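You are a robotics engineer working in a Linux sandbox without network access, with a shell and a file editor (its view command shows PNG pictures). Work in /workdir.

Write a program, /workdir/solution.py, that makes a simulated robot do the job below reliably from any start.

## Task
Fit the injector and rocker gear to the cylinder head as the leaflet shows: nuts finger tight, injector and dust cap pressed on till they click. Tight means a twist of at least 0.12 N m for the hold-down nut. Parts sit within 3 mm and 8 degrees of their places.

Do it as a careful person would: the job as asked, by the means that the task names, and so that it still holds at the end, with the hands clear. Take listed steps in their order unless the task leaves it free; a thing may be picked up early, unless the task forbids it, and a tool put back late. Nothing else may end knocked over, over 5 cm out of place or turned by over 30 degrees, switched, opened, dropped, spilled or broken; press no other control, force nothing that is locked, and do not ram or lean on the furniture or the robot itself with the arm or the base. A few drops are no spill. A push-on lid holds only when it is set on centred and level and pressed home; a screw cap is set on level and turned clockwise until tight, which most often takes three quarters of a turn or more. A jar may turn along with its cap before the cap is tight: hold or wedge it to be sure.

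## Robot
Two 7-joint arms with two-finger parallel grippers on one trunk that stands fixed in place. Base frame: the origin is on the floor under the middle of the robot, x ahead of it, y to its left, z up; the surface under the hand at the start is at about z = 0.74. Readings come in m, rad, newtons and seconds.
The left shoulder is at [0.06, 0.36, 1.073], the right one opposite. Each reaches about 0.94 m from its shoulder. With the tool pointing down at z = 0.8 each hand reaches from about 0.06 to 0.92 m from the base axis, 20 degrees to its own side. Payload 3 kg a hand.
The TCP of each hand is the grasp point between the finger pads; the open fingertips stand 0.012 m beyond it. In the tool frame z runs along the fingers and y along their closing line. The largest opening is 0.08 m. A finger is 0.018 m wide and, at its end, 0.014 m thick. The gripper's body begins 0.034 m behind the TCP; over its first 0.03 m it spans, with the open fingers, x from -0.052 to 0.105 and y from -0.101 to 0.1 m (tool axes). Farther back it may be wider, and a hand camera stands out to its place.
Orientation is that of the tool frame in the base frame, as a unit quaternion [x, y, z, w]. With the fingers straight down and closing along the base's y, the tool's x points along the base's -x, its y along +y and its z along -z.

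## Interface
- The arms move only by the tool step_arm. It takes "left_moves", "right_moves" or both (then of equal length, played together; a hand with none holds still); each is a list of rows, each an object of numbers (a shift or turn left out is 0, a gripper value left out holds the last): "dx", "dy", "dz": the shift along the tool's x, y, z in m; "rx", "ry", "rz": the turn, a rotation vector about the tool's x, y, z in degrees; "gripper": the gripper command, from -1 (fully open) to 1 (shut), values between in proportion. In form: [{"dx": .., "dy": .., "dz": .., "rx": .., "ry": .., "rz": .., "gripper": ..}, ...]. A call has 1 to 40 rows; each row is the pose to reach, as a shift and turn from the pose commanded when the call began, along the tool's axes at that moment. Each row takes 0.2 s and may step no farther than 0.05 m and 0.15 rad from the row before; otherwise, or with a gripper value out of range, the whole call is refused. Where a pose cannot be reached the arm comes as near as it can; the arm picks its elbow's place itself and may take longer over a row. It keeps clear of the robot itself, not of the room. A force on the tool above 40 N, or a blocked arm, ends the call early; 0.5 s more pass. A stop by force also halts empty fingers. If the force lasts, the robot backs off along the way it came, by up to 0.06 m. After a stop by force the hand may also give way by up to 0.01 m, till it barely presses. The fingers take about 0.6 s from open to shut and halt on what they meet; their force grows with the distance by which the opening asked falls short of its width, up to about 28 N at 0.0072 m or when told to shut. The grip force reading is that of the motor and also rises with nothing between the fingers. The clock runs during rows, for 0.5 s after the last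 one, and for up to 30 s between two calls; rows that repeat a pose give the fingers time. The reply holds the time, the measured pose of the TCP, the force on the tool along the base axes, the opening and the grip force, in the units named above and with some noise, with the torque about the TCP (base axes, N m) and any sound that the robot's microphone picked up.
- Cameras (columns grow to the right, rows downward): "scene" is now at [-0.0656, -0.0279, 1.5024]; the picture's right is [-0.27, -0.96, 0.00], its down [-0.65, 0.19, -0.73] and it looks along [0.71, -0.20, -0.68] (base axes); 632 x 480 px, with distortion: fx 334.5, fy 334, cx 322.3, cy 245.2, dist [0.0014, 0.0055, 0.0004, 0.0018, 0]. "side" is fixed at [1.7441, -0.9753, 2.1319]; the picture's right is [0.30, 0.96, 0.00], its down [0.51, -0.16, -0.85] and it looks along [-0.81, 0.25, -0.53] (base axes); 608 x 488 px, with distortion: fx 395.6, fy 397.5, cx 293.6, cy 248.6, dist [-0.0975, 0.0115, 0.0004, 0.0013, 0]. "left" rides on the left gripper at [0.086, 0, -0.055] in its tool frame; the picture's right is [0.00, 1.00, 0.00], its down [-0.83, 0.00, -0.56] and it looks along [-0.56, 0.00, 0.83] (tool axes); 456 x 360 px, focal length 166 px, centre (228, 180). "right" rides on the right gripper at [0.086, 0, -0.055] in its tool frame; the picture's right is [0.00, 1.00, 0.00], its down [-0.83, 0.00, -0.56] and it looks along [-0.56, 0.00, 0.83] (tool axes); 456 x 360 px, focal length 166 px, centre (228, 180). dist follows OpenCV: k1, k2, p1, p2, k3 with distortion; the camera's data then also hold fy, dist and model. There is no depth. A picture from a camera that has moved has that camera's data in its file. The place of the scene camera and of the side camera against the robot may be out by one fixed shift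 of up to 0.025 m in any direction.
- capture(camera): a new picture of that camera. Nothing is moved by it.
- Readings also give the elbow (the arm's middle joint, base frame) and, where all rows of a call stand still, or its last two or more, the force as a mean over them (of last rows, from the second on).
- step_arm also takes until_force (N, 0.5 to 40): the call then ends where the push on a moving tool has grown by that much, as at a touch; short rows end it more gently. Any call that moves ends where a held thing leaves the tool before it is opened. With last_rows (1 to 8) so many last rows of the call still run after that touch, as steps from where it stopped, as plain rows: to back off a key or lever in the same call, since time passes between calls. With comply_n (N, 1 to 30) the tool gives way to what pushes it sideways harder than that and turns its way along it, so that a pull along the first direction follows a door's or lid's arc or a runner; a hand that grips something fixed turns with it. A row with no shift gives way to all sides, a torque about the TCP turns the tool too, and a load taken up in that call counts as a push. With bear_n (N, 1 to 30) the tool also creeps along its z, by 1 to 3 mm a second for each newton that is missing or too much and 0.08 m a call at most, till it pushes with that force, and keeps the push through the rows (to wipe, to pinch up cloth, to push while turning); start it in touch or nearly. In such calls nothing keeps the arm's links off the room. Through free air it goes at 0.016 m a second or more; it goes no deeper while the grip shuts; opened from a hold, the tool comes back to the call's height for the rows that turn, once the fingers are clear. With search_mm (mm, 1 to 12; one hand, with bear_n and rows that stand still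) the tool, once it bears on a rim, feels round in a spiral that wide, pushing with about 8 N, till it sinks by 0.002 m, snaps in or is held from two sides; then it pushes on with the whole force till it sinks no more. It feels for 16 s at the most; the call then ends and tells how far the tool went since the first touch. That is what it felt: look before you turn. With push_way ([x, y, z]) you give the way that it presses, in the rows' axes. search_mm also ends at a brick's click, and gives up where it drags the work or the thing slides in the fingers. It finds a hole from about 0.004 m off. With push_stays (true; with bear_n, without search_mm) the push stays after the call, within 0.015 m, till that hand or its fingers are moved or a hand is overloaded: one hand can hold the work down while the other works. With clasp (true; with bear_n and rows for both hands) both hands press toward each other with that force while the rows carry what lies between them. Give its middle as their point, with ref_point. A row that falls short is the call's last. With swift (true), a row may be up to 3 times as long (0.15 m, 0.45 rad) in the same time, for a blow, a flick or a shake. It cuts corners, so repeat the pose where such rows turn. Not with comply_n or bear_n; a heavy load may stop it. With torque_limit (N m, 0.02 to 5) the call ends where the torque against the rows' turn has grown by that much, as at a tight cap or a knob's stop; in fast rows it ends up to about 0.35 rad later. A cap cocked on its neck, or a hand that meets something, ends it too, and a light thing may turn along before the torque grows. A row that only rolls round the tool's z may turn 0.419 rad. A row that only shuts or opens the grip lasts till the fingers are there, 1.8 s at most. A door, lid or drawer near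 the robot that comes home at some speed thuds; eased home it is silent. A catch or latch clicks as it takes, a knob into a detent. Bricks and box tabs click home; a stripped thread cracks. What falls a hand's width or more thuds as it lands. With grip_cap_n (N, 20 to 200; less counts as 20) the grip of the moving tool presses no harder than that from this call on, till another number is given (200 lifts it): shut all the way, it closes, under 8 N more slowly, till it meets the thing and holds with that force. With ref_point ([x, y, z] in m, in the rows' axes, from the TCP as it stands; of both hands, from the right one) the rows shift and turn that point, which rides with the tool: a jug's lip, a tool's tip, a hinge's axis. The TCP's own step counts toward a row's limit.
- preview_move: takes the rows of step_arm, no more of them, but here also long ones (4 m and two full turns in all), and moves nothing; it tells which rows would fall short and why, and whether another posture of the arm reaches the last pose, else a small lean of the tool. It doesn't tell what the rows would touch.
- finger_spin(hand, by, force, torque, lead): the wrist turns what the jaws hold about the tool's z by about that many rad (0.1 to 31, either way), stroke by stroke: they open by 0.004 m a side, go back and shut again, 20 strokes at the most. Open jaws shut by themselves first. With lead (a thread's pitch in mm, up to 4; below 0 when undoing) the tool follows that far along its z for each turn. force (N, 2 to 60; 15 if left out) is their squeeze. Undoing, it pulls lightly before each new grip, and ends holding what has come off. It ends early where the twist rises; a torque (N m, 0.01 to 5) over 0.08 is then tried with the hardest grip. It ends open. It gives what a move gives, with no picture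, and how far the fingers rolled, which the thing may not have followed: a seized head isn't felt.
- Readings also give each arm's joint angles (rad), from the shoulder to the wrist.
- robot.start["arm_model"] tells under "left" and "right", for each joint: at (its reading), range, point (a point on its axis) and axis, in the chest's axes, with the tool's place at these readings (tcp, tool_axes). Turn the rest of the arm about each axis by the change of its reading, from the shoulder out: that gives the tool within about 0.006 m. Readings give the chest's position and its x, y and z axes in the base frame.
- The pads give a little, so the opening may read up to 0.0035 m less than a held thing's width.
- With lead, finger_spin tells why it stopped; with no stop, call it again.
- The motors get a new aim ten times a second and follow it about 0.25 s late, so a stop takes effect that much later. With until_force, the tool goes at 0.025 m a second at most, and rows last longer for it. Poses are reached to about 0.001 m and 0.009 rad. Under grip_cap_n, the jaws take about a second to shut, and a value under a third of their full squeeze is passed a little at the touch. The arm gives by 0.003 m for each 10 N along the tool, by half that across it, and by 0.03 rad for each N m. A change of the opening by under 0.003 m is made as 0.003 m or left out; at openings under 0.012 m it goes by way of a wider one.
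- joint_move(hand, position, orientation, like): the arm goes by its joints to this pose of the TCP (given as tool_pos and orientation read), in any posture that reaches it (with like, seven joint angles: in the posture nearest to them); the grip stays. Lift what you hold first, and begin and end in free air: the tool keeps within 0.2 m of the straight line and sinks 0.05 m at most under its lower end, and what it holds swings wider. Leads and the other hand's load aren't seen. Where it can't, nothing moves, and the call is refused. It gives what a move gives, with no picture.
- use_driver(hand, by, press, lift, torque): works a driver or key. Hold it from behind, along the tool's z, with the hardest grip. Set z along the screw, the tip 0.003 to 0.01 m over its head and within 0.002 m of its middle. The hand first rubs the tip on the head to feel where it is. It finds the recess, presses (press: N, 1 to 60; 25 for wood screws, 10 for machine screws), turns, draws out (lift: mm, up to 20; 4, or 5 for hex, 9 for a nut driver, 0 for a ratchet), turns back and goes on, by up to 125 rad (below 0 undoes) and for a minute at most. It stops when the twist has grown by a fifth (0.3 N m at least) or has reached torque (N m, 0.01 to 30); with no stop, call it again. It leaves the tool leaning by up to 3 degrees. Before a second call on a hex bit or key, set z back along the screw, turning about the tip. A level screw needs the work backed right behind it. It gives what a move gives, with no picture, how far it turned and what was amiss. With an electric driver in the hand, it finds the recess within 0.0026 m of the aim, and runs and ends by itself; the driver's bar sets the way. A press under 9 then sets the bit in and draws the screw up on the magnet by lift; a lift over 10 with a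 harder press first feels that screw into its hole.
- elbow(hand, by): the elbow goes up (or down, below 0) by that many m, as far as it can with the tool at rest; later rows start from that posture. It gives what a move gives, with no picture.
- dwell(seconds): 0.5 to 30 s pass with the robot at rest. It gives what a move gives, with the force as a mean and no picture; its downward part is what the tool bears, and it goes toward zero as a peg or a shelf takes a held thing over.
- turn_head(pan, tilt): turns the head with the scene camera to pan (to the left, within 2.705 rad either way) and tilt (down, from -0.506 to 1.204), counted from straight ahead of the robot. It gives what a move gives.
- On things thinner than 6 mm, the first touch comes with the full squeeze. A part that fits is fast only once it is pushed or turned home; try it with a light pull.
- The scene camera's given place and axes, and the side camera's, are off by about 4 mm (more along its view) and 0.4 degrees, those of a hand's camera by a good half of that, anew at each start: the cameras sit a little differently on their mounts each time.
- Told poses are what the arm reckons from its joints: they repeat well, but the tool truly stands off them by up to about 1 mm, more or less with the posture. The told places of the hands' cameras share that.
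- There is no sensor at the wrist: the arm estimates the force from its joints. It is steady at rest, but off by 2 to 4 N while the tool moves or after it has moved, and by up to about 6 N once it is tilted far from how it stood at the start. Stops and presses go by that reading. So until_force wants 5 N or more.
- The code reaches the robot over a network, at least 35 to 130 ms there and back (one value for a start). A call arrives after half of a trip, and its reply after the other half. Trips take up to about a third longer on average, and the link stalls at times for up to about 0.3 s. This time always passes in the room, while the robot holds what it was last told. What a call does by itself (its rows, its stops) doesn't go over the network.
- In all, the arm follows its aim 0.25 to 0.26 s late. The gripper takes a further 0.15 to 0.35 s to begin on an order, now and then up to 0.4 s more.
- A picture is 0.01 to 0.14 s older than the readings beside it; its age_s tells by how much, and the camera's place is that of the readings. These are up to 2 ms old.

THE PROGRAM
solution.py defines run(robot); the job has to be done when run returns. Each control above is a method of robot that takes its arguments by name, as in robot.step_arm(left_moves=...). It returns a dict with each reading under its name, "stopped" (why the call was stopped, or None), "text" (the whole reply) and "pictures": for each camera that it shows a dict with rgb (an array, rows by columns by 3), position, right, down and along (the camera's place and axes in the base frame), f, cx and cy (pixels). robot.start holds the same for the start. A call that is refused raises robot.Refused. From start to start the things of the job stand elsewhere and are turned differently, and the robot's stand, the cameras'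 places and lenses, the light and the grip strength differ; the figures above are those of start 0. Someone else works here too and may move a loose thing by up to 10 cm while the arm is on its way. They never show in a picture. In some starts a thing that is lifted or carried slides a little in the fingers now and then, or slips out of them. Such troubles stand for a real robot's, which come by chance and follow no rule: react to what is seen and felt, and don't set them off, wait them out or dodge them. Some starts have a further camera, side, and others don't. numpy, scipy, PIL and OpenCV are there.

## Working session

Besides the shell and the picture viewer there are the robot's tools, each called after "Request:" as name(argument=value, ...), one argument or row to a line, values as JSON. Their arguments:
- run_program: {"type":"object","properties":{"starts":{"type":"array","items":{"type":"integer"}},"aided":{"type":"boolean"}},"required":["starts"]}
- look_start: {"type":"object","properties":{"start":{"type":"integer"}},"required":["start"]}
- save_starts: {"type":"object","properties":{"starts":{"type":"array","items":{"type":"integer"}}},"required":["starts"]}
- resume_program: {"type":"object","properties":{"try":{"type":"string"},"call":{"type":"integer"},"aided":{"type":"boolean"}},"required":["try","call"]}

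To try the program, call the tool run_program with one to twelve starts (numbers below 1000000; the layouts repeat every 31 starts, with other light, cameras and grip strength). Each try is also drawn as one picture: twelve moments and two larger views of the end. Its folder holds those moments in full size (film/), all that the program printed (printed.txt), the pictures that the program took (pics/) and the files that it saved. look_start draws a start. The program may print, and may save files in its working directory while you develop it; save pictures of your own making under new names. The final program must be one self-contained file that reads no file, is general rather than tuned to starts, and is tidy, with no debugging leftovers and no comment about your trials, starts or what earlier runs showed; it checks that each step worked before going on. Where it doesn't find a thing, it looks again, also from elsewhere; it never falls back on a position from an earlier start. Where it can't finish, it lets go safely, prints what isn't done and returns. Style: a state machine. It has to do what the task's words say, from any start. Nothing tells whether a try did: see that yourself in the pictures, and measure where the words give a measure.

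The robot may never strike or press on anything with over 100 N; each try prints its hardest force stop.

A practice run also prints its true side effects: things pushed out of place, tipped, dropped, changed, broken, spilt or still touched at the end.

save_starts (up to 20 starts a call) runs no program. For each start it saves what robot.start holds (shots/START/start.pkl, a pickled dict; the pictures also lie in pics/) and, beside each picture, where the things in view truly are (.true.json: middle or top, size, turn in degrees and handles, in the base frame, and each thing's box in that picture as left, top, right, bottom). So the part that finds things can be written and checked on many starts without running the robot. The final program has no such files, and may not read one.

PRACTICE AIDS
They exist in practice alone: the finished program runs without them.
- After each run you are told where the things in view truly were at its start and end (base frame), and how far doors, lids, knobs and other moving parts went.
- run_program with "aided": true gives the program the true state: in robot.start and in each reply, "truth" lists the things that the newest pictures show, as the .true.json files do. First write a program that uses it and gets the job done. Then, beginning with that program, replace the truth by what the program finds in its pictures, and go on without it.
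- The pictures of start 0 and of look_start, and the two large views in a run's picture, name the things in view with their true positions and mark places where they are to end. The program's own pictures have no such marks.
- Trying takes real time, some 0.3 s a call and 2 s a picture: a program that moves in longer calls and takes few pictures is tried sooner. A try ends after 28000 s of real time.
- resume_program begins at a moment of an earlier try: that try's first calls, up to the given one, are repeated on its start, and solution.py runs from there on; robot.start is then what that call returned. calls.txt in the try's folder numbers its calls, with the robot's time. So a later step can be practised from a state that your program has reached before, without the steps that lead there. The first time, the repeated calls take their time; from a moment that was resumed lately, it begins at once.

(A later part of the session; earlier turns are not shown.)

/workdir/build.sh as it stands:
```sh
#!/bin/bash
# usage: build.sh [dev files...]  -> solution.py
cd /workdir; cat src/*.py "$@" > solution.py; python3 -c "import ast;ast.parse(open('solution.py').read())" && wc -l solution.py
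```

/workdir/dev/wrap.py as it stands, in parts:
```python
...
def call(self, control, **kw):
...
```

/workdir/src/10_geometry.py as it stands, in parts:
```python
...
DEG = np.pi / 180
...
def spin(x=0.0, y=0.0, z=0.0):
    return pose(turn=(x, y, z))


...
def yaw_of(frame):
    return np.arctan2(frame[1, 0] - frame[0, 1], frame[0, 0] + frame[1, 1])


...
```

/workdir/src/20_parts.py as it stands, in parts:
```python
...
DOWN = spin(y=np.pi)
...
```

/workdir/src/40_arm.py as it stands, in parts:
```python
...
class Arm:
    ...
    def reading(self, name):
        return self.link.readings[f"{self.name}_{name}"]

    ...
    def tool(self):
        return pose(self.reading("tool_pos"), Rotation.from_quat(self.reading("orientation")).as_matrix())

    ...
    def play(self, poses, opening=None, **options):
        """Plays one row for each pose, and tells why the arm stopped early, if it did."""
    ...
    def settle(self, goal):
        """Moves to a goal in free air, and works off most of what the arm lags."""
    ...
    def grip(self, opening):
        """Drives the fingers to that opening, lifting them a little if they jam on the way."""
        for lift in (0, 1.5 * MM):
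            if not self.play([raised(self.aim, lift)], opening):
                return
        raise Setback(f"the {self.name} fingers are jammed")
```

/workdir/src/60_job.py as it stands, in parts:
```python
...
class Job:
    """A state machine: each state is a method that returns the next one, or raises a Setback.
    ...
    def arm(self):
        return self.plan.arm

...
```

Request:
run_program(
  starts=[32,33,37,41,45,53,57,62,69,48],
  aided=true,
)

```text
start 32: the program ran to its end; ended at 1166 s after 565 calls; force stops 0; side effects: none; picture: runs/020_start32/film.png
truly, at the start (base frame, m): injector clamp middle [0.475, 0.036, 0.746], turned 37.0 degrees; valve bridge middle [0.846, -0.343, 0.747], turned 95.0 degrees; long rocker arm middle [0.819, -0.226, 0.758], turned 130.0 degrees; valve bridge middle [0.821, -0.413, 0.751], turned 110.0 degrees; short rocker arm middle [0.489, -0.148, 0.755], turned 148.0 degrees; rocker pedestal middle [0.454, -0.316, 0.761], turned 75.0 degrees; new injector middle [0.74, 0.245, 0.831], turned -90.0 degrees; dust cap middle [0.628, 0.317, 0.748], turned -5.0 degrees; hold-down nut middle [0.604, 0.367, 0.747], turned 31.0 degrees; hold-down nut middle [0.622, 0.193, 0.754], turned 41.0 degrees; head kit board middle [0.695, -0.325, 0.749], turned -90.0 degrees; head kit board middle [0.69, 0.19, 0.788], turned -90.0 degrees
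truly, at the end (base frame, m): injector clamp middle [0.66, -0.061, 0.888], turned -90.0 degrees; valve bridge middle [0.702, -0.094, 0.9], turned -90.0 degrees; long rocker arm middle [0.74, -0.026, 0.915], turned -90.0 degrees; valve bridge middle [0.677, -0.026, 0.9], turned 89.0 degrees; short rocker arm middle [0.752, -0.094, 0.915], turned -90.0 degrees; rocker pedestal middle [0.766, -0.06, 0.883], turned 90.0 degrees; new injector middle [0.69, -0.06, 0.859], turned -105.0 degrees; dust cap middle [0.628, 0.317, 0.748], turned -5.0 degrees; hold-down nut middle [0.873, 0.047, 0.747], turned -162.0 degrees; hold-down nut middle [0.624, -0.06, 0.9], turned 72.0 degrees; hold-down nut middle [0.766, -0.026, 0.93], turned 8.0 degrees; head kit board middle [0.69, 0.19, 0.788], turned -90.0 degrees; leaflet middle [0.958, 0.31, 0.873], turned -93.0 degrees
Setback: no nut can be gripped where it lies.
Setback: no nut can be gripped where it lies.
Setback: no nut can be gripped where it lies.
Setback: no nut can be gripped where it lies.
Not done: right rocker nut, dust cap

start 33: the program ran to its end; ended at 1878 s after 831 calls; force stops 1, the hardest at 40 N; side effects: none; picture: runs/020_start33/film.png
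truly, at the start (base frame, m): injector clamp middle [0.505, 0.044, 0.746], turned -69.0 degrees; valve bridge middle [0.905, -0.168, 0.747], turned -154.0 degrees; long rocker arm middle [0.486, -0.262, 0.754], turned -32.0 degrees; valve bridge middle [0.71, -0.428, 0.755], turned -112.0 degrees; short rocker arm middle [0.737, -0.279, 0.763], turned -109.0 degrees; rocker pedestal middle [0.633, -0.377, 0.769], turned -90.0 degrees; new injector middle [0.74, 0.245, 0.831], turned -90.0 degrees; dust cap middle [0.678, 0.352, 0.748], turned -44.0 degrees; hold-down nut middle [0.816, 0.188, 0.747], turned -163.0 degrees; hold-down nut middle [0.608, 0.165, 0.754], turned -38.0 degrees; hold-down nut middle [0.812, 0.096, 0.747], turned 42.0 degrees; head kit board middle [0.695, -0.325, 0.749], turned -90.0 degrees
truly, at the end (base frame, m): injector clamp middle [0.659, -0.06, 0.888], turned -90.0 degrees; valve bridge middle [0.703, -0.094, 0.9], turned 90.0 degrees; long rocker arm middle [0.74, -0.026, 0.915], turned -90.0 degrees; valve bridge middle [0.678, -0.026, 0.9], turned -91.0 degrees; short rocker arm middle [0.751, -0.094, 0.915], turned -90.0 degrees; rocker pedestal middle [0.766, -0.06, 0.883], turned -90.0 degrees; new injector middle [0.69, -0.06, 0.859], turned -72.0 degrees; dust cap middle [0.678, 0.352, 0.748], turned -44.0 degrees; hold-down nut middle [0.766, -0.026, 0.934], turned -122.0 degrees; hold-down nut middle [0.624, -0.06, 0.9], turned -46.0 degrees; hold-down nut middle [0.812, 0.096, 0.747], turned 41.0 degrees
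Setback: the left rocker nut does not get tight.
Setback: the left arm did not get there (stopped in row 2 (left hand): the force on the tool passed its limit at 40 N (the readings are from after the stop); the commanded pose is now the measured one).
Setback: the left rocker nut does not go on.
Setback: the left rocker nut does not go on.
Setback: the left rocker nut does not go on.
Setback: the left rocker nut does not go on.
Setback: the left rocker nut does not go on.
Setback: the left rocker nut does not go on.
Setback: the left rocker nut does not go on.
Setback: the left rocker nut does not go on.
Setback: the left rocker nut does not go on.
Setback: the left rocker nut does not go on.
Setback: the left rocker nut does not go on.
Not done: left rocker nut, right rocker nut, dust cap

start 37: the program ran to its end; ended at 1542 s after 758 calls; force stops 0; side effects: none; picture: runs/020_start37/film.png
truly, at the start (base frame, m): injector clamp middle [0.597, 0.088, 0.754], turned 3.0 degrees; valve bridge middle [0.883, -0.474, 0.747], turned -19.0 degrees; long rocker arm middle [0.684, -0.366, 0.762], turned -2.0 degrees; valve bridge middle [0.598, -0.541, 0.747], turned 88.0 degrees; short rocker arm middle [0.483, -0.273, 0.755], turned -67.0 degrees; rocker pedestal middle [0.507, -0.377, 0.761], turned 131.0 degrees; new injector middle [0.69, 0.195, 0.831], turned -90.0 degrees; dust cap middle [0.842, -0.076, 0.748], turned 164.0 degrees; hold-down nut middle [0.501, 0.173, 0.747], turned -73.0 degrees; hold-down nut middle [0.647, 0.047, 0.754], turned 28.0 degrees; head kit board middle [0.733, -0.366, 0.749], turned -91.0 degrees; head kit board middle [0.64, 0.14, 0.788], turned -90.0 degrees
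truly, at the end (base frame, m): injector clamp middle [0.609, -0.11, 0.888], turned -91.0 degrees; valve bridge middle [0.628, -0.076, 0.9], turned -90.0 degrees; long rocker arm middle [0.684, -0.366, 0.762], turned -2.0 degrees; valve bridge middle [0.598, -0.541, 0.747], turned 88.0 degrees; short rocker arm middle [0.483, -0.273, 0.755], turned -67.0 degrees; rocker pedestal middle [0.507, -0.377, 0.761], turned 131.0 degrees; new injector middle [0.64, -0.11, 0.859], turned -74.0 degrees; dust cap middle [0.771, 0.045, 0.748], turned -142.0 degrees; hold-down nut middle [0.574, -0.11, 0.9], turned -47.0 degrees; hold-down nut middle [0.647, 0.047, 0.754], turned 28.0 degrees
Setback: the bridge does not lie as it did.
Setback: the bridge does not lie as it did.
Setback: the bridge does not lie as it did.
Setback: the bridge does not lie as it did.
Setback: the bridge does not lie as it did.
Setback: the bridge does not lie as it did.
Setback: the bridge does not lie as it did.
Setback: the bridge does not lie as it did.
Setback: the bridge does not lie as it did.
Setback: the bridge does not lie as it did.
Setback: the bridge does not lie as it did.
Setback: the bridge does not lie as it did.
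Setback: the bridge does not lie as it did.
Not done: right bridge, pedestal, long rocker, short rocker, left rocker nut, right rocker nut, dust cap

start 41: the program ran to its end; ended at 3241 s after 1798 calls; force stops 0; side effects: none; picture: runs/020_start41/film.png
truly, at the start (base frame, m): injector clamp middle [0.765, 0.218, 0.751], turned 77.0 degrees; valve bridge middle [0.525, -0.176, 0.753], turned 85.0 degrees; long rocker arm middle [0.758, -0.126, 0.755], turned -93.0 degrees; valve bridge middle [0.666, -0.205, 0.755], turned 78.0 degrees; short rocker arm middle [0.862, -0.3, 0.755], turned 59.0 degrees; rocker pedestal middle [0.376, -0.246, 0.761], turned 136.0 degrees; new injector middle [0.69, 0.295, 0.831], turned -90.0 degrees; dust cap middle [0.639, 0.141, 0.755], turned -45.0 degrees; hold-down nut middle [0.654, 0.257, 0.754], turned -78.0 degrees; hold-down nut middle [0.493, 0.164, 0.747], turned 52.0 degrees; hold-down nut middle [0.604, 0.236, 0.754], turned -175.0 degrees; head kit board middle [0.64, -0.269, 0.749], turned -89.0 degrees; head kit board middle [0.64, 0.24, 0.788], turned -90.0 degrees
truly, at the end (base frame, m): injector clamp middle [0.609, -0.01, 0.888], turned -90.0 degrees; valve bridge middle [0.628, 0.024, 0.9], turned 90.0 degrees; long rocker arm middle [0.758, -0.126, 0.755], turned -93.0 degrees; valve bridge middle [0.652, -0.044, 0.9], turned -90.0 degrees; short rocker arm middle [0.862, -0.3, 0.755], turned 59.0 degrees; rocker pedestal middle [0.716, -0.01, 0.883], turned 90.0 degrees; new injector middle [0.64, -0.01, 0.859], turned -120.0 degrees; dust cap middle [0.639, 0.141, 0.755], turned -45.0 degrees; hold-down nut middle [0.66, 0.204, 0.754], turned -83.0 degrees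; hold-down nut middle [0.574, -0.01, 0.9], turned 73.0 degrees; hold-down nut middle [0.604, 0.236, 0.754], turned -175.0 degrees
Setback: the long rocker does not lie as it did.
Setback: the long rocker does not lie as it did.
Setback: the long rocker does not lie as it did.
Setback: the long rocker does not lie as it did.
Setback: the long rocker does not lie as it did.
Setback: the long rocker does not lie as it did.
Setback: the long rocker does not lie as it did.
Setback: the long rocker does not lie as it did.
Setback: the long rocker does not lie as it did.
Setback: the long rocker does not lie as it did.
Setback: no long rocker was found.
Not done: long rocker, short rocker, left rocker nut, right rocker nut, dust cap

start 45: the program ran to its end; ended at 1231 s after 699 calls; force stops 0; side effects: none; picture: runs/020_start45/film.png
truly, at the start (base frame, m): injector clamp middle [0.397, -0.146, 0.746], turned 144.0 degrees; valve bridge middle [0.421, -0.541, 0.747], turned 177.0 degrees; long rocker arm middle [0.84, -0.435, 0.754], turned 55.0 degrees; valve bridge middle [0.885, -0.575, 0.747], turned -11.0 degrees; short rocker arm middle [0.478, -0.335, 0.755], turned 166.0 degrees; rocker pedestal middle [0.55, -0.715, 0.767], turned 41.0 degrees; new injector middle [0.697, -0.004, 0.831], turned -89.0 degrees; dust cap middle [0.686, -0.173, 0.749], turned 2.0 degrees; hold-down nut middle [0.516, -0.106, 0.747], turned -112.0 degrees; hold-down nut middle [0.485, -0.437, 0.747], turned 89.0 degrees; head kit board middle [0.645, -0.575, 0.749], turned -90.0 degrees; head kit board middle [0.648, -0.06, 0.788], turned -89.0 degrees
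truly, at the end (base frame, m): injector clamp middle [0.609, -0.31, 0.888], turned -90.0 degrees; valve bridge middle [0.627, -0.276, 0.9], turned 89.0 degrees; long rocker arm middle [0.84, -0.435, 0.754], turned 55.0 degrees; valve bridge middle [0.885, -0.575, 0.747], turned -11.0 degrees; short rocker arm middle [0.464, -0.261, 0.755], turned 166.0 degrees; rocker pedestal middle [0.55, -0.715, 0.767], turned 41.0 degrees; new injector middle [0.64, -0.31, 0.859], turned -120.0 degrees; dust cap middle [0.686, -0.173, 0.749], turned 2.0 degrees; hold-down nut middle [0.817, -0.166, 0.747], turned 99.0 degrees; hold-down nut middle [0.574, -0.31, 0.9], turned -170.0 degrees; hold-down nut middle [0.485, -0.437, 0.747], turned 89.0 degrees
Setback: the bridge is not in the fingers.
Setback: the bridge is not in the fingers.
Setback: the bridge does not lie as it did.
Setback: the bridge does not lie as it did.
Setback: the bridge does not lie as it did.
Setback: the bridge does not lie as it did.
Setback: the bridge does not lie as it did.
Setback: the bridge does not lie as it did.
Setback: the bridge does not lie as it did.
Setback: the bridge does not lie as it did.
Setback: the bridge does not lie as it did.
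Setback: the bridge does not lie as it did.
Setback: the bridge does not lie as it did.
Setback: the bridge does not lie as it did.
Not done: right bridge, pedestal, long rocker, short rocker, left rocker nut, right rocker nut, dust cap

start 53: the program ran to its end; ended at 868 s after 421 calls; force stops 3, the hardest at 40 N; side effects: none; picture: runs/020_start53/film.png
truly, at the start (base frame, m): injector clamp middle [0.602, 0.32, 0.754], turned -169.0 degrees; valve bridge middle [0.817, -0.157, 0.747], turned 92.0 degrees; long rocker arm middle [0.667, -0.25, 0.763], turned -90.0 degrees; valve bridge middle [0.482, -0.417, 0.747], turned 176.0 degrees; short rocker arm middle [0.449, -0.186, 0.755], turned -125.0 degrees; rocker pedestal middle [0.766, -0.39, 0.767], turned 38.0 degrees; new injector middle [0.693, 0.284, 0.831], turned -88.0 degrees; dust cap middle [0.502, 0.077, 0.748], turned -12.0 degrees; hold-down nut middle [0.493, 0.235, 0.747], turned 169.0 degrees; hold-down nut middle [0.81, -0.051, 0.747], turned 68.0 degrees; hold-down nut middle [0.66, 0.119, 0.75], turned -178.0 degrees; head kit board middle [0.645, -0.325, 0.749], turned -90.0 degrees
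truly, at the end (base frame, m): injector clamp middle [0.609, -0.06, 0.888], turned -89.0 degrees; valve bridge middle [0.817, -0.157, 0.747], turned 92.0 degrees; long rocker arm middle [0.667, -0.25, 0.763], turned -90.0 degrees; valve bridge middle [0.628, -0.026, 0.9], turned 89.0 degrees; short rocker arm middle [0.449, -0.186, 0.755], turned -125.0 degrees; rocker pedestal middle [0.766, -0.39, 0.767], turned 38.0 degrees; new injector middle [0.64, -0.06, 0.859], turned -105.0 degrees; dust cap middle [0.502, 0.077, 0.748], turned -12.0 degrees; hold-down nut middle [0.574, -0.06, 0.9], turned -164.0 degrees; hold-down nut middle [0.766, 0.113, 0.747], turned 7.0 degrees; hold-down nut middle [0.66, 0.119, 0.75], turned -178.0 degrees
Setback: the right arm did not get there (stopped in row 4 (right hand): the arm was blocked; the commanded pose is now the measured one).
Setback: the fingers met something on their way to the bridge.
Setback: the fingers met something on their way to the bridge.
Setback: the right arm did not get there (stopped in row 1 (right hand): the arm was blocked (forearm on something outside); the commanded pose is now the measured one).
Setback: the right arm did not get there (stopped in row 4 (right hand): the arm was blocked; the commanded pose is now the measured one).
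Setback: the right arm did not get there (stopped in row 1 (right hand): the arm was blocked (forearm on something outside); the commanded pose is now the measured one).
Setback: the right arm did not get there (stopped in row 4 (right hand): the force on the tool passed its limit at 40 N (the readings are from after the stop); the commanded pose is now the measured one).
Setback: the right arm did not get there (stopped in row 1 (right hand): the arm was blocked (forearm on something outside); the commanded pose is now the measured one).
Setback: the right arm did not get there (stopped in row 4 (right hand): the arm was blocked (forearm on something outside); the commanded pose is now the measured one).
Setback: the right arm did not get there (stopped in row 4 (right hand): the force on the tool passed its limit at 40 N (the readings are from after the stop); the commanded pose is now the measured one).
Setback: the right arm did not get there (stopped in row 4 (right hand): the force on the tool passed its limit at 40 N (the readings are from after the stop); the commanded pose is now the measured one).
Setback: the right arm did not get there (stopped in row 4 (right hand): the arm was blocked; the commanded pose is now the measured one).
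Setback: the right arm did not get there (stopped in row 4 (right hand): the arm was blocked; the commanded pose is now the measured one).
Not done: right bridge, pedestal, long rocker, short rocker, left rocker nut, right rocker nut, dust cap

start 57: the program ran to its end; ended at 857 s after 383 calls; force stops 8, the hardest at 40 N; side effects: none; picture: runs/020_start57/film.png
truly, at the start (base frame, m): injector clamp middle [0.759, 0.161, 0.746], turned 146.0 degrees; valve bridge middle [0.927, -0.211, 0.747], turned 83.0 degrees; long rocker arm middle [0.629, -0.303, 0.762], turned -36.0 degrees; valve bridge middle [0.548, -0.528, 0.747], turned 159.0 degrees; short rocker arm middle [0.411, -0.121, 0.755], turned -7.0 degrees; rocker pedestal middle [0.515, -0.421, 0.761], turned -64.0 degrees; new injector middle [0.647, 0.239, 0.831], turned -102.0 degrees; dust cap middle [0.784, 0.028, 0.748], turned -141.0 degrees; hold-down nut middle [0.694, 0.267, 0.754], turned 29.0 degrees; hold-down nut middle [0.494, -0.134, 0.747], turned -115.0 degrees; hold-down nut middle [0.564, 0.308, 0.751], turned -48.0 degrees; head kit board middle [0.586, 0.195, 0.788], turned -102.0 degrees; head kit board middle [0.645, -0.325, 0.749], turned -90.0 degrees
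truly, at the end (base frame, m): injector clamp middle [0.609, -0.06, 0.888], turned -89.0 degrees; valve bridge middle [0.927, -0.211, 0.747], turned 83.0 degrees; long rocker arm middle [0.629, -0.303, 0.762], turned -36.0 degrees; valve bridge middle [0.627, -0.026, 0.9], turned 89.0 degrees; short rocker arm middle [0.411, -0.121, 0.755], turned -7.0 degrees; rocker pedestal middle [0.515, -0.421, 0.761], turned -64.0 degrees; new injector middle [0.64, -0.06, 0.859], turned -121.0 degrees; dust cap middle [0.748, 0.08, 0.748], turned -137.0 degrees; hold-down nut middle [0.694, 0.267, 0.754], turned 29.0 degrees; hold-down nut middle [0.574, -0.06, 0.9], turned -110.0 degrees; hold-down nut middle [0.564, 0.308, 0.751], turned -49.0 degrees
Setback: the right arm did not get there (stopped in row 4 (right hand): the force on the tool passed its limit at 40 N (the readings are from after the stop); the commanded pose is now the measured one).
Setback: the right arm did not get there (stopped in row 4 (right hand): the arm was blocked; the commanded pose is now the measured one).
Setback: the right arm did not get there (stopped in row 4 (right hand): the arm was blocked; the commanded pose is now the measured one).
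Setback: the right arm did not get there (stopped in row 4 (right hand): the arm was blocked; the commanded pose is now the measured one).
Setback: the right arm did not get there (stopped in row 4 (right hand): the force on the tool passed its limit at 40 N (the readings are from after the stop); the commanded pose is now the measured one).
Setback: the right arm did not get there (stopped in row 4 (right hand): the arm was blocked; the commanded pose is now the measured one).
Setback: the right arm did not get there (stopped in row 4 (right hand): the arm was blocked; the commanded pose is now the measured one).
Setback: the right arm did not get there (stopped in row 4 (right hand): the force on the tool passed its limit at 40 N (the readings are from after the stop); the commanded pose is now the measured one).
Setback: the right arm did not get there (stopped in row 4 (right hand): the force on the tool passed its limit at 40 N (the readings are from after the stop); the commanded pose is now the measured one).
Setback: the right arm did not get there (stopped in row 4 (right hand): the force on the tool passed its limit at 40 N (the readings are from after the stop); the commanded pose is now the measured one).
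Setback: the right arm did not get there (stopped in row 4 (right hand): the force on the tool passed its limit at 40 N (the readings are from after the stop); the commanded pose is now the measured one).
Setback: the right arm did not get there (stopped in row 4 (right hand): the force on the tool passed its limit at 40 N (the readings are from after the stop); the commanded pose is now the measured one).
Setback: the right arm did not get there (stopped in row 4 (right hand): the arm was blocked; the commanded pose is now the measured one).
Not done: right bridge, pedestal, long rocker, short rocker, left rocker nut, right rocker nut, dust cap

start 62: the program ran to its end; ended at 1339 s after 633 calls; force stops 0; side effects: none; picture: runs/020_start62/film.png
truly, at the start (base frame, m): injector clamp middle [0.418, -0.025, 0.746], turned -102.0 degrees; valve bridge middle [0.897, -0.543, 0.747], turned 156.0 degrees; long rocker arm middle [0.658, -0.367, 0.76], turned 105.0 degrees; valve bridge middle [0.63, -0.525, 0.755], turned 73.0 degrees; short rocker arm middle [0.644, -0.455, 0.763], turned -88.0 degrees; rocker pedestal middle [0.382, -0.535, 0.761], turned 85.0 degrees; new injector middle [0.694, 0.081, 0.831], turned -90.0 degrees; dust cap middle [0.587, 0.07, 0.755], turned -174.0 degrees; hold-down nut middle [0.688, 0.199, 0.747], turned -164.0 degrees; hold-down nut middle [0.582, -0.07, 0.754], turned -115.0 degrees; hold-down nut middle [0.547, 0.192, 0.747], turned -171.0 degrees; head kit board middle [0.643, 0.027, 0.788], turned -90.0 degrees; leaflet middle [0.929, 0.109, 0.873], turned -84.0 degrees; head kit board middle [0.611, -0.466, 0.749], turned -88.0 degrees
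truly, at the end (base frame, m): injector clamp middle [0.609, -0.21, 0.888], turned -91.0 degrees; valve bridge middle [0.897, -0.543, 0.747], turned 156.0 degrees; long rocker arm middle [0.658, -0.367, 0.76], turned 105.0 degrees; valve bridge middle [0.63, -0.525, 0.755], turned 73.0 degrees; short rocker arm middle [0.644, -0.455, 0.763], turned -88.0 degrees; rocker pedestal middle [0.382, -0.535, 0.761], turned 85.0 degrees; new injector middle [0.64, -0.21, 0.859], turned -105.0 degrees; dust cap middle [0.586, 0.07, 0.756], turned -174.0 degrees; hold-down nut middle [0.689, 0.199, 0.747], turned -43.0 degrees; hold-down nut middle [0.582, -0.07, 0.754], turned -115.0 degrees; hold-down nut middle [0.574, -0.21, 0.9], turned 130.0 degrees
Setback: the clamp nut does not get tight.
Setback: the clamp nut does not go on.
Setback: the clamp nut does not go on.
Setback: the clamp nut does not go on.
Setback: the clamp nut does not go on.
Setback: the clamp nut does not go on.
Setback: the clamp nut does not go on.
Setback: the clamp nut does not go on.
Setback: the clamp nut does not go on.
Setback: the clamp nut does not go on.
Setback: the clamp nut does not go on.
Setback: the clamp nut does not go on.
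Setback: the clamp nut does not go on.
Not done: clamp nut, left bridge, right bridge, pedestal, long rocker, short rocker, left rocker nut, right rocker nut, dust cap

start 69: the program ran to its end; ended at 1375 s after 754 calls; force stops 0; side effects: none; picture: runs/020_start69/film.png
truly, at the start (base frame, m): injector clamp middle [0.594, 0.046, 0.754], turned -56.0 degrees; valve bridge middle [0.636, -0.288, 0.755], turned 172.0 degrees; long rocker arm middle [0.429, -0.351, 0.754], turned -173.0 degrees; valve bridge middle [0.893, -0.403, 0.747], turned 154.0 degrees; short rocker arm middle [0.46, -0.122, 0.755], turned -49.0 degrees; rocker pedestal middle [0.816, -0.168, 0.761], turned 61.0 degrees; new injector middle [0.7, 0.179, 0.831], turned -94.0 degrees; dust cap middle [0.705, 0.275, 0.748], turned 132.0 degrees; hold-down nut middle [0.432, 0.231, 0.747], turned 16.0 degrees; hold-down nut middle [0.491, -0.015, 0.747], turned 13.0 degrees; hold-down nut middle [0.729, 0.123, 0.754], turned 34.0 degrees; head kit board middle [0.645, -0.375, 0.749], turned -90.0 degrees; head kit board middle [0.646, 0.127, 0.788], turned -94.0 degrees
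truly, at the end (base frame, m): injector clamp middle [0.609, -0.11, 0.888], turned -90.0 degrees; valve bridge middle [0.629, -0.076, 0.9], turned -90.0 degrees; long rocker arm middle [0.69, -0.075, 0.915], turned -90.0 degrees; valve bridge middle [0.652, -0.143, 0.9], turned -90.0 degrees; short rocker arm middle [0.702, -0.147, 0.918], turned -76.0 degrees; rocker pedestal middle [0.716, -0.109, 0.883], turned 90.0 degrees; new injector middle [0.64, -0.11, 0.859], turned -120.0 degrees; dust cap middle [0.705, 0.275, 0.748], turned 132.0 degrees; hold-down nut middle [0.574, -0.11, 0.9], turned 14.0 degrees; hold-down nut middle [0.491, -0.015, 0.747], turned 13.0 degrees; hold-down nut middle [0.729, 0.123, 0.754], turned 34.0 degrees
Setback: the short rocker is not on the head.
Setback: no short rocker can be gripped where it lies.
Setback: no short rocker was found.
Setback: no short rocker was found.
Not done: short rocker, left rocker nut, right rocker nut, dust cap

start 48: the program ran to its end; ended at 1628 s after 862 calls; force stops 0; side effects: none; picture: runs/020_start48/film.png
truly, at the start (base frame, m): injector clamp middle [0.562, -0.007, 0.75], turned -17.0 degrees; valve bridge middle [0.737, -0.564, 0.755], turned 35.0 degrees; long rocker arm middle [0.437, -0.617, 0.754], turned -60.0 degrees; valve bridge middle [0.694, -0.723, 0.755], turned -15.0 degrees; short rocker arm middle [0.833, -0.477, 0.755], turned 151.0 degrees; rocker pedestal middle [0.778, -0.77, 0.767], turned 83.0 degrees; new injector middle [0.726, -0.03, 0.831], turned -87.0 degrees; dust cap middle [0.708, -0.097, 0.755], turned 85.0 degrees; hold-down nut middle [0.731, -0.203, 0.749], turned -4.0 degrees; hold-down nut middle [0.444, -0.223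, 0.747], turned 57.0 degrees
truly, at the end (base frame, m): injector clamp middle [0.659, -0.36, 0.888], turned -90.0 degrees; valve bridge middle [0.702, -0.394, 0.9], turned 90.0 degrees; long rocker arm middle [0.74, -0.326, 0.915], turned -90.0 degrees; valve bridge middle [0.678, -0.325, 0.9], turned -90.0 degrees; short rocker arm middle [0.752, -0.393, 0.915], turned -90.0 degrees; rocker pedestal middle [0.766, -0.36, 0.883], turned 91.0 degrees; new injector middle [0.69, -0.36, 0.859], turned -120.0 degrees; dust cap middle [0.69, -0.36, 0.934], turned 98.0 degrees; hold-down nut middle [0.766, -0.394, 0.93], turned -167.0 degrees; hold-down nut middle [0.624, -0.36, 0.9], turned 15.0 degrees
Setback: the bridge is not in the fingers.
Setback: the fingers have too little room at the bridge.
Setback: the bridge does not lie as it did.
Setback: the fingers have too little room at the bridge.
Setback: the bridge does not lie as it did.
Setback: the fingers have too little room at the bridge.
Setback: the bridge does not lie as it did.
Setback: the fingers have too little room at the bridge.
Setback: the bridge does not lie as it did.
Setback: the fingers have too little room at the bridge.
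Setback: the fingers met something on their way to the short rocker.
Setback: the fingers have too little room at the dust cap.
```

```bash
cd /workdir; grep -h "^== finish" runs/020_*/log.txt | cut -c1-90; for r in 020_start33 020_start62; do echo $r; grep -E "finger |^== (tighten|insert|check)|see_held nut|check nut" runs/$r/log.txt | head -42 | tail -24| cut -c1-190 | sed "s/{'by': 12, 'torque': 0.2}//"; done
```

```text
== finish [left rocker nut] #828 t=1871 cpu=148 mb=258 pic 157
== finish [right bridge] #756 t=1536 cpu=280 mb=296 pic 197
== finish [long rocker] #1796 t=3231 cpu=799 mb=222 pic 528
== finish [right bridge] #695 t=1222 cpu=197 mb=242 pic 192
== finish [] #859 t=1623 cpu=162 mb=221 pic 212
== finish [right bridge] #416 t=858 cpu=131 mb=256 pic 97
== finish [right bridge] #380 t=849 cpu=176 mb=254 pic 88
== finish [clamp nut] #630 t=1332 cpu=86 mb=218 pic 135
== finish [short rocker] #751 t=1364 cpu=254 mb=223 pic 198
020_start33
== check [right bridge] #464 t=881 cpu=132 mb=258 pic 107
== insert [pedestal] #490 t=909 cpu=134 mb=258 pic 113 held [ 2.2  0.2 43.2][  -0.1 -175.6    0. ]
== check [pedestal] #493 t=915 cpu=134 mb=258 pic 113
== insert [long rocker] #517 t=942 cpu=136 mb=258 pic 119 held [ 1.   0.2 17.9][   0.2 -176.3   -0.8]
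== check [long rocker] #521 t=949 cpu=136 mb=258 pic 119
== insert [short rocker] #547 t=976 cpu=139 mb=258 pic 125 held [-25.7   0.2  23.5][  0.1 179.7   0.4]
== check [short rocker] #550 t=982 cpu=139 mb=258 pic 125
  see_held nut v[128] sup 0.50  change [ 0.1 -0.6  0.1][ 0.  -0.2 -0. ] err [ 0.3 -0.2 -0.1] true tilt 0 yaw -163.0
  see_held nut v[129] sup 0.66  change [-0.1 -0.1  0.1][-0.   0.   0.1] err [-0.7 -0.9 -0.1] true tilt 0 yaw 150.0
  see_held nut v[130] sup 0.65  change [-0.1  0.   0.1][-0.  -0.1  0.2] err [-0.4 -0.1  0.4] true tilt 0 yaw 150.0
== insert [left rocker nut] #577 t=1014 cpu=142 mb=258 pic 131 held [ 0.8 -0.2 15.9][  -0.9 -176.2   -0.1]
== tighten [left rocker nut] #578 t=1016 cpu=142 mb=258 pic 131
  #585 t=1024 finger l n=0  pos=[765.1 -24.8 948.2] F=[6.0, -1.4, -1.2] w=14.5 g=18.8  fingers rolled: 0.0 | strokes: 0 | stopped: the wrist has no room to roll
  #589 t=1028 finger l n=0  pos=[765.1 -24.7 948.2] F=[2.3, -1.4, -0.9] w=14.5 g=22.2  fingers rolled: 0.0 | strokes: 0 | stopped: the wrist has no room to roll
  #593 t=1093 finger l n=0  pos=[765.8 -25.9 947.1] F=[0.1, 0.8, 0.0] w=24.6 g=0.1  fingers rolled: 7.418 | strokes: 8
  #597 t=1129 finger l n=0  pos=[766.  -25.5 946.6] F=[3.7, -0.5, -1.4] w=16.5 g=17.8  fingers rolled: 3.124 | strokes: 6 | stopped: the arm has no room for the stro
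  #602 t=1193 finger l n=0  pos=[764.4 -24.7 946.2] F=[-0.4, 1.8, -0.1] w=24.8 g=0.1  fingers rolled: 4.014 | strokes: 8
  #607 t=1260 finger l n=0  pos=[765.9 -25.8 944. ] F=[1.4, 1.0, 0.3] w=24.6 g=0.1  fingers rolled: 7.191 | strokes: 9
  #611 t=1296 finger l n=0  pos=[765.  -25.6 943.9] F=[2.0, -0.4, -0.4] w=14.7 g=17.1  fingers rolled: 1.518 | strokes: 6 | stopped: the arm has no room for the stro
  see_held nut v[133] sup 0.66  change [ 0.1 -0.1  0.2][-0.  -0.1  0.1] err [ 0.7  0.2 -0.5] true tilt 1 yaw 55.0
  see_held nut v[134] sup 0.65  change [-0.2 -0.1  0.1][-0.   0.1 -0. ] err [ 0.5 -0.8  0.1] true tilt 1 yaw -29.0
  see_held nut v[135] sup 0.61  change [ 0.2 -0.   0.1][-0.   0.1 -0.1] err [-0.3 -1.1  0.3] true tilt 0 yaw -29.0
== insert [left rocker nut] #638 t=1329 cpu=144 mb=258 pic 136 held [ 0.5 -0.2 16. ][   0.3 -176.     0.2]
  see_held nut v[136] sup 0.62  change [-0.   0.   0.1][ 0.  -0.  -0.1] err [ 0.3 -0.6  0.3] true tilt 1 yaw -30.0
020_start62
  see_held nut v[109] sup 0.67  change [-0. -0. -0.][-0.   0.2 -0.1] err [ 1.3  0.3 -1. ] true tilt 0 yaw 90.0
  see_held nut v[110] sup 0.64  change [-0.1  0.  -0. ][-0.   0.2 -0.1] err [ 1.3  0.3 -0.6] true tilt 1 yaw 90.0
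== insert [clamp nut] #428 t=1021 cpu=83 mb=218 pic 111 held [ 0.8  0.1 16.2][ -0.4 179.9  -0.2]
  see_held nut v[111] sup 0.65  change [ 0.1 -0.  -0. ][-0.  -0.2 -0. ] err [ 1.4  0.1 -0.3] true tilt 0 yaw 90.0
  see_held nut v[112] sup 0.67  change [ 0. -0. -0.][-0.  -0.1 -0.1] err [ 1.2  0.6 -0.7] true tilt 0 yaw 90.0
== insert [clamp nut] #444 t=1045 cpu=83 mb=218 pic 113 held [ 0.6  0.1 16.2][ -0.6 179.7  -0.1]
  see_held nut v[113] sup 0.67  change [0.1 0.  0. ][-0.  -0.1 -0. ] err [ 1.1  0.  -1.2] true tilt 0 yaw 90.0
  see_held nut v[114] sup 0.65 SLID change [ 0.1 -0.  -2.1][ 0.  -0.5 -0. ] err [ 1.3 -0.1 -1. ] true tilt 0 yaw 91.0
  see_held nut v[115] sup 0.66  change [ 0.1  0.  -0. ][0.  0.1 0. ] err [ 0.8  0.6 -1.2] true tilt 1 yaw 91.0
== insert [clamp nut] #467 t=1074 cpu=83 mb=218 pic 116 held [ 0.4  0.1 18.3][ -0.6 179.1  -0.2]
  see_held nut v[116] sup 0.62  change [ 0.3 -0.1  0. ][-0.  -0.3 -0. ] err [ 1.  -0.1 -0.9] true tilt 0 yaw 90.0
  see_held nut v[117] sup 0.66  change [ 0.1 -0.   0. ][-0.  -0.3 -0. ] err [ 1.2  0.9 -0.4] true tilt 1 yaw 90.0
== insert [clamp nut] #483 t=1096 cpu=84 mb=218 pic 118 held [-0.   0.  18.3][ -0.7 178.5  -0.1]
  see_held nut v[118] sup 0.66  change [0.2 0.1 0. ][ 0.  -0.5 -0.1] err [-0.   0.  -1.2] true tilt 0 yaw 91.0
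  see_held nut v[119] sup 0.68  change [ 0.1 -0.   0. ][-0.  -0.3 -0. ] err [ 0.2 -0.  -0.5] true tilt 0 yaw 91.0
== insert [clamp nut] #498 t=1119 cpu=84 mb=218 pic 120 held [-0.3  0.1 18.2][ -0.9 177.7  -0.1]
  see_held nut v[120] sup 0.68  change [0.2 0.  0. ][ 0.  -0.4 -0. ] err [ 0.2  0.1 -0.6] true tilt 1 yaw 90.0
  see_held nut v[121] sup 0.66  change [ 0.1 -0.  -0. ][ 0.  -0.2  0. ] err [-0.1 -0.1 -1.8] true tilt 0 yaw 90.0
== insert [clamp nut] #513 t=1143 cpu=84 mb=218 pic 122 held [-0.6  0.1 18.2][ -0.9 177.1  -0.1]
  see_held nut v[122] sup 0.64  change [0.2 0.  0. ][ 0.  -0.5 -0. ] err [ 0.8  0.5 -1.5] true tilt 1 yaw 91.0
  see_held nut v[123] sup 0.64  change [ 0.1 -0.   0. ][ 0.  -0.4  0.1] err [ 0.   0.6 -1.5] true tilt 1 yaw 91.0
== insert [clamp nut] #529 t=1168 cpu=84 mb=218 pic 124 held [-0.9  0.1 18.1][ -0.8 176.2  -0.1]
  see_held nut v[124] sup 0.64  change [0.2 0.  0. ][ 0.  -0.4  0. ] err [ 0.2  0.3 -1.6] true tilt 1 yaw 91.0
  see_held nut v[125] sup 0.62  change [ 0.1 -0.   0. ][ 0.  -0.4  0. ] err [-0.1  0.6 -1.8] true tilt 0 yaw 91.0
```

```bash
cd /workdir; grep -E "finger " runs/020_start62/log.txt | cut -c1-230 | sed "s/{'by': 12, 'torque': 0.2}//"; grep -B3 -A8 -m1 "finger " runs/020_start62/all.txt | cut -c1-260; echo; grep -B8 -A4 "#585" runs/020_start33/all.txt | cut -c1-260; grep "== inspect \[left rocker" runs/020_start33/log.txt | head -1; grep -h "finger " runs/020_*/log.txt | grep -o "stopped.*" | sort | uniq -c
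```

```text
  #275 t=484 finger r n=0  pos=[ 574.6 -209.3  916.9] F=[-0.2, 2.2, 0.1] w=24.6 g=0.0  fingers rolled: 12.008 | strokes: 5
  #277 t=537 finger r n=0  pos=[ 574.6 -209.3  913.4] F=[0.1, 1.0, 0.1] w=27.6 g=0.0  fingers rolled: 12.008 | strokes: 6
  #279 t=588 finger r n=0  pos=[ 574.7 -210.3  910. ] F=[-0.7, 3.3, -0.2] w=24.6 g=0.0  fingers rolled: 12.008 | strokes: 6
  #281 t=644 finger r n=0  pos=[ 574.5 -209.7  909.2] F=[0.9, 0.9, -1.2] w=27.6 g=0.0  fingers rolled: 12.008 | strokes: 6
  #285 t=718 finger r n=0  pos=[ 574.7 -210.5  910.1] F=[-2.2, 0.9, 0.6] w=26.5 g=0.0  fingers rolled: 11.938 | strokes: 9
  #288 t=783 finger r n=0  pos=[ 574.4 -210.8  909.4] F=[-0.3, -0.2, -0.8] w=26.5 g=0.1  fingers rolled: 12.008 | strokes: 7
  #292 t=846 finger r n=0  pos=[ 574.7 -209.7  909.7] F=[0.3, 1.2, 0.9] w=26.5 g=0.1  fingers rolled: 12.008 | strokes: 7
== insert [clamp nut] #273 t=442 cpu=77 mb=218 pic 73 held [-0.3 -0.3 16.4][  0.2 178.6  -0. ]
  #274 t=444 step_a r n=3 {'until_force': 9} pos=[ 574.8 -209.3  918.8] F=[2.9, 2.2, 4.1] w=14.5 g=23.6 h=8.6 
== tighten [clamp nut] #274 t=444 cpu=77 mb=218 pic 73
  #275 t=484 finger r n=0 {'by': 12, 'torque': 0.2} pos=[ 574.6 -209.3  916.9] F=[-0.2, 2.2, 0.1] w=24.6 g=0.0  fingers rolled: 12.008 | strokes: 5
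    #276 t=488.2 r n=20 last=[-0.7, 0.1, 1.2, -1.1, -0.7, -147.7, 0] pos=[ 574.8 -210.3  915.8] F=[-0.1, 3.7, 0.5] w=24.6 q=[0.15, 0.192, 0.133, 2.265, -0.042, 0.682, -0.738]
  #277 t=537 finger r n=0 {'by': 12, 'torque': 0.2} pos=[ 574.6 -209.3  913.4] F=[0.1, 1.0, 0.1] w=27.6 g=0.0  fingers rolled: 12.008 | strokes: 6
    #278 t=538.9 r n=5 last=[0.8, -0.1, 0.5, 0.8, 0.2, 32.4, 0] pos=[ 575.1 -210.   913.1] F=[-1.1, 0.3, -0.2] w=27.6 q=[0.093, 0.201, 0.19, 2.265, -0.052, 0.679, -0.731]
  #279 t=588 finger r n=0 {'by': 12, 'torque': 0.2} pos=[ 574.7 -210.3  910. ] F=[-0.7, 3.3, -0.2] w=24.6 g=0.0  fingers rolled: 12.008 | strokes: 6
    #280 t=589.9 r n=5 last=[-0.2, -0.0, -0.1, 0.7, -0.3, 32.4, 0] pos=[ 574.7 -209.8  909.7] F=[-0.1, 0.0, -0.6] w=24.6 q=[0.077, 0.208, 0.206, 2.267, -0.07, 0.67, -0.712]
  #281 t=644 finger r n=0 {'by': 12, 'torque': 0.2} pos=[ 574.5 -209.7  909.2] F=[0.9, 0.9, -1.2] w=27.6 g=0.0  fingers rolled: 12.008 | strokes: 6
    #282 t=645.6 r n=5 last=[0.4, -0.2, -0.9, 0.2, 0.4, 33.4, 0] pos=[ 575.2 -210.4  909.6] F=[-1.9, 0.4, 0.5] w=27.6 q=[0.072, 0.206, 0.209, 2.271, -0.072, 0.663, -0.71]
    #283 t=646.4 r n=1 last=[-0.0, 0.4, -0.3, -0.2, 0.1, -0.2, 0] pos=[ 575.2 -210.3  910.6] F=[-2.0, 0.4, 0.7] w=27.6 q=[0.07, 0.206, 0.211, 2.265, -0.065, 0.675, -0.719]

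  #578 t=1016 step_a l n=3 {'until_force': 9} pos=[765.8 -26.  949.5] F=[0.6, 1.0, 4.5] w=14.4 g=35.9 h=9.5 
== tighten [left rocker nut] #578 t=1016 cpu=142 mb=258 pic 131
  #579 t=1017 step_a l n=1  pos=[765.8 -25.9 949.5] F=[-0.2, 1.5, 1.0] w=25.3 g=0.1  
    #580 t=1018.0 l n=1 last=[0.3, 0.2, 0.6, 0.0, 3.6, -0.6, 0] pos=[766.  -25.  946.5] F=[1.8, 0.3, -0.3] w=25.3 q=[0.431, 1.18, 0.22, 0.524, -0.201, 1.442, -0.506]
    #581 t=1018.9 l n=1 last=[-0.5, -0.5, -2.4, 0.2, 0.4, 0.0, 0] pos=[763.3 -25.1 948. ] F=[2.0, -0.4, -0.4] w=25.3 q=[0.447, 1.23, 0.213, 0.424, -0.194, 1.499, -0.515]
    #582 t=1019.7 l n=1 last=[-1.8, 1.9, -0.9, -0.4, 0.0, 0.0, 0] pos=[763.4 -24.9 948.3] F=[2.0, -0.4, -0.4] w=25.3 q=[0.447, 1.229, 0.213, 0.424, -0.194, 1.499, -0.515]
    #583 t=1020.6 l n=1 last=[-1.9, 1.7, -0.6, -0.4, 0.0, 0.0, 0] pos=[764.3 -25.2 948.4] F=[1.2, 0.1, -1.5] w=25.3 q=[0.449, 1.201, 0.194, 0.473, -0.188, 1.473, -0.51]
    #584 t=1021.4 l n=1 last=[-0.7, 0.7, -0.3, 0.2, -0.1, 0.0, 0] pos=[764.3 -25.2 948.2] F=[1.3, 0.2, -1.5] w=25.3 q=[0.449, 1.203, 0.194, 0.473, -0.188, 1.473, -0.51]
  #585 t=1024 finger l n=0 {'by': 12, 'torque': 0.2} pos=[765.1 -24.8 948.2] F=[6.0, -1.4, -1.2] w=14.5 g=18.8  fingers rolled: 0.0 | strokes: 0 | stopped: the wrist has no room to roll
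    #586 t=1024.7 l n=1 last=[-1.1, 0.2, -0.7, 0.4, -0.1, -0.4, 0] pos=[765.1 -24.8 948.1] F=[4.1, -1.2, -1.2] w=14.4 q=[0.457, 1.162, 0.136, 0.543, -0.131, 1.435, -0.524]
    #587 t=1025.5 l n=1 last=[-0.7, 0.1, -0.5, 0.3, 0.0, -0.1, 0] pos=[765.1 -24.8 948.2] F=[6.0, -2.4, -1.5] w=14.4 q=[0.461, 1.19, 0.136, 0.49, -0.129, 1.463, -0.518]
    #588 t=1026.3 l n=1 last=[-0.7, 0.1, -0.4, 0.2, -0.1, 0.1, 0] pos=[765.1 -24.7 948.2] F=[9.1, -4.2, -1.0] w=14.4 q=[0.463, 1.162, 0.117, 0.541, -0.106, 1.436, -0.525]
  #589 t=1028 finger l n=0 {'by': 12, 'torque': 0.2} pos=[765.1 -24.7 948.2] F=[2.3, -1.4, -0.9] w=14.5 g=22.2  fingers rolled: 0.0 | strokes: 0 | stopped: the wrist has no room to roll
== inspect [left rocker nut] #552 t=983 cpu=141 mb=258 pic 126 plan left cost 7.0 pitch -4 x 0 depth 3.2 open 27 seat True lean 4
      2 stopped: the arm has no room for the strokes
     12 stopped: the twist at the wrist rose to the torque asked for
      2 stopped: the wrist has no room to roll
```

```bash
cd /workdir; cat > dev/probe.py <<'EOF'

def run(robot):
    job = Job(robot); JOB[0] = job; arm = job.arms[1]; base = arm.tool
    def tell(tag):
        r = robot.capture(camera='right'); n = min((t for t in r['truth'] if 'nut' in t['name']), key=lambda t: np.linalg.norm(np.array(t['centre']) - arm.tool[:3, 3]))
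        print(tag, n['centre'], n['yaw'], 'tool yaw', round(yaw_of(arm.tool @ DOWN) / DEG, 1), 'w', arm.opening, 'g', arm.reading('grasp_force'), 'tq', arm.reading('ft_torque'))
    tell('start')
    for tq in (0.05, 0.05, 0.1, 0.12, 0.15, 0.2, 0.3):
        r = job.link.call('finger_spin', hand='right', by=6, force=15, torque=tq, lead=1.5); arm.aim = arm.tool
        print(tq, r['fingers rolled'], r.get('strokes'), r['stopped'], r.get('heard')); tell('  after')
        arm.settle(base)
    for turn in (0, 0):
        arm.grip(0); job.link.call('dwell', seconds=1); tell('shut')
        for k in range(8):
            arm.play([arm.aim @ spin(z=4 * DEG)]); job.link.call('dwell', seconds=0.5); tell(f'  roll {k}')
        arm.grip(0.026); arm.settle(base); tell('open')
EOF
./build.sh dev/wrap.py dev/probe.py
```

```text
2058 solution.py
```

Request:
resume_program(
  try="020_start62",
  call=280,
  aided=true,
)

```text
start 62: the program ran to its end; ended at 784 s after 82 calls; force stops 0; side effects: none; picture: runs/021_start62/film.png
truly, at the start (base frame, m): injector clamp middle [0.418, -0.025, 0.746], turned -102.0 degrees; valve bridge middle [0.897, -0.543, 0.747], turned 156.0 degrees; long rocker arm middle [0.658, -0.367, 0.76], turned 105.0 degrees; valve bridge middle [0.63, -0.525, 0.755], turned 73.0 degrees; short rocker arm middle [0.644, -0.455, 0.763], turned -88.0 degrees; rocker pedestal middle [0.382, -0.535, 0.761], turned 85.0 degrees; new injector middle [0.694, 0.081, 0.831], turned -90.0 degrees; dust cap middle [0.587, 0.07, 0.755], turned -174.0 degrees; hold-down nut middle [0.688, 0.199, 0.747], turned -164.0 degrees; hold-down nut middle [0.582, -0.07, 0.754], turned -115.0 degrees; hold-down nut middle [0.547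, 0.192, 0.747], turned -171.0 degrees; head kit board middle [0.643, 0.027, 0.788], turned -90.0 degrees; leaflet middle [0.929, 0.109, 0.873], turned -84.0 degrees; head kit board middle [0.611, -0.466, 0.749], turned -88.0 degrees
truly, at the end (base frame, m): injector clamp middle [0.609, -0.21, 0.888], turned -91.0 degrees; valve bridge middle [0.897, -0.543, 0.747], turned 156.0 degrees; long rocker arm middle [0.658, -0.367, 0.76], turned 105.0 degrees; valve bridge middle [0.63, -0.525, 0.755], turned 73.0 degrees; short rocker arm middle [0.644, -0.455, 0.763], turned -88.0 degrees; rocker pedestal middle [0.382, -0.535, 0.761], turned 85.0 degrees; new injector middle [0.64, -0.21, 0.859], turned -105.0 degrees; dust cap middle [0.586, 0.07, 0.756], turned -174.0 degrees; hold-down nut middle [0.688, 0.199, 0.747], turned -164.0 degrees; hold-down nut middle [0.582, -0.07, 0.754], turned -115.0 degrees; hold-down nut middle [0.574, -0.21, 0.9], turned 131.0 degrees; head kit board middle [0.643, 0.027, 0.788], turned -90.0 degrees; head kit board middle [0.611, -0.466, 0.749], turned -88.0 degrees
0.02]
0.1 0.035 2 the twist at the wrist rose to the torque asked for None
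  after [0.574, -0.21, 0.9] 142.0 tool yaw 52.1 w 0.0246 g 0.0 tq [0.0, -0.1, -0.1]
0.12 0.035 2 the twist at the wrist rose to the torque asked for None
  after [0.574, -0.21, 0.9] 139.0 tool yaw 49.7 w 0.0258 g 0.1 tq [0.04, -0.35, -0.06]
0.15 0.192 2 the twist at the wrist rose to the torque asked for None
  after [0.574, -0.21, 0.9] 137.0 tool yaw 47.3 w 0.0258 g 0.0 tq [-0.03, -0.29, -0.05]
0.2 2.269 7 the twist at the wrist rose to the torque asked for None
  after [0.574, -0.21, 0.9] 134.0 tool yaw 88.9 w 0.026 g 0.0 tq [-0.39, -0.04, -0.17]
0.3 6.004 4 None None
  after [0.574, -0.21, 0.9] 133.0 tool yaw 76.4 w 0.0267 g 0.0 tq [-0.05, -0.2, -0.07]
shut [0.574, -0.21, 0.9] 133.0 tool yaw 60.0 w 0.0161 g 24.1 tq [-0.12, -0.19, -0.05]
  roll 0 [0.574, -0.21, 0.9] 133.0 tool yaw 55.8 w 0.0159 g 23.6 tq [0.04, -0.08, -0.09]
  roll 1 [0.574, -0.21, 0.9] 134.0 tool yaw 52.0 w 0.0154 g 23.9 tq [0.09, -0.36, -0.13]
  roll 2 [0.574, -0.21, 0.9] 134.0 tool yaw 47.5 w 0.0147 g 24.6 tq [-0.15, -0.33, -0.21]
  roll 3 [0.574, -0.21, 0.9] 134.0 tool yaw 43.9 w 0.0145 g 23.5 tq [-0.04, -0.37, 0.02]
  roll 4 [0.574, -0.21, 0.9] 132.0 tool yaw 40.4 w 0.0145 g 23.8 tq [-0.19, -0.28, 0.21]
  roll 5 [0.574, -0.21, 0.9] 132.0 tool yaw 36.0 w 0.015 g 23.9 tq [-0.21, -0.28, 0.2]
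  roll 6 [0.574, -0.21, 0.9] 132.0 tool yaw 32.2 w 0.0154 g 24.3 tq [-0.02, -0.28, 0.05]
  roll 7 [0.574, -0.21, 0.9] 131.0 tool yaw 28.2 w 0.0159 g 23.7 tq [-0.08, -0.22, 0.01]
open [0.574, -0.21, 0.9] 131.0 tool yaw 60.0 w 0.026 g 0.1 tq [-0.16, -0.13, -0.1]
shut [0.574, -0.21, 0.9] 132.0 tool yaw 59.8 w 0.0161 g 24.6 tq [-0.12, -0.1, -0.15]
  roll 0 [0.574, -0.21, 0.9] 132.0 tool yaw 55.8 w 0.0159 g 24.0 tq [-0.32, 0.0, -0.16]
  roll 1 [0.574, -0.21, 0.9] 132.0 tool yaw 51.8 w 0.0156 g 24.2 tq [-0.09, -0.23, -0.07]
  roll 2 [0.574, -0.21, 0.9] 132.0 tool yaw 47.8 w 0.0152 g 24.0 tq [0.0, -0.21, -0.16]
  roll 3 [0.574, -0.21, 0.9] 132.0 tool yaw 43.8 w 0.0145 g 23.9 tq [0.09, -0.28, -0.21]
  roll 4 [0.574, -0.21, 0.9] 132.0 tool yaw 40.1 w 0.0145 g 24.0 tq [-0.02, -0.06, -0.09]
  roll 5 [0.574, -0.21, 0.9] 131.0 tool yaw 36.2 w 0.015 g 24.2 tq [-0.16, -0.18, 0.07]
  roll 6 [0.574, -0.21, 0.9] 131.0 tool yaw 32.2 w 0.0154 g 23.9 tq [-0.25, -0.03, 0.05]
  roll 7 [0.574, -0.21, 0.9] 131.0 tool yaw 28.4 w 0.0159 g 23.9 tq [-0.06, 0.05, -0.02]
open [0.574, -0.21, 0.9] 131.0 tool yaw 59.8 w 0.0258 g 0.1 tq [-0.12, -0.16, -0.09]
```

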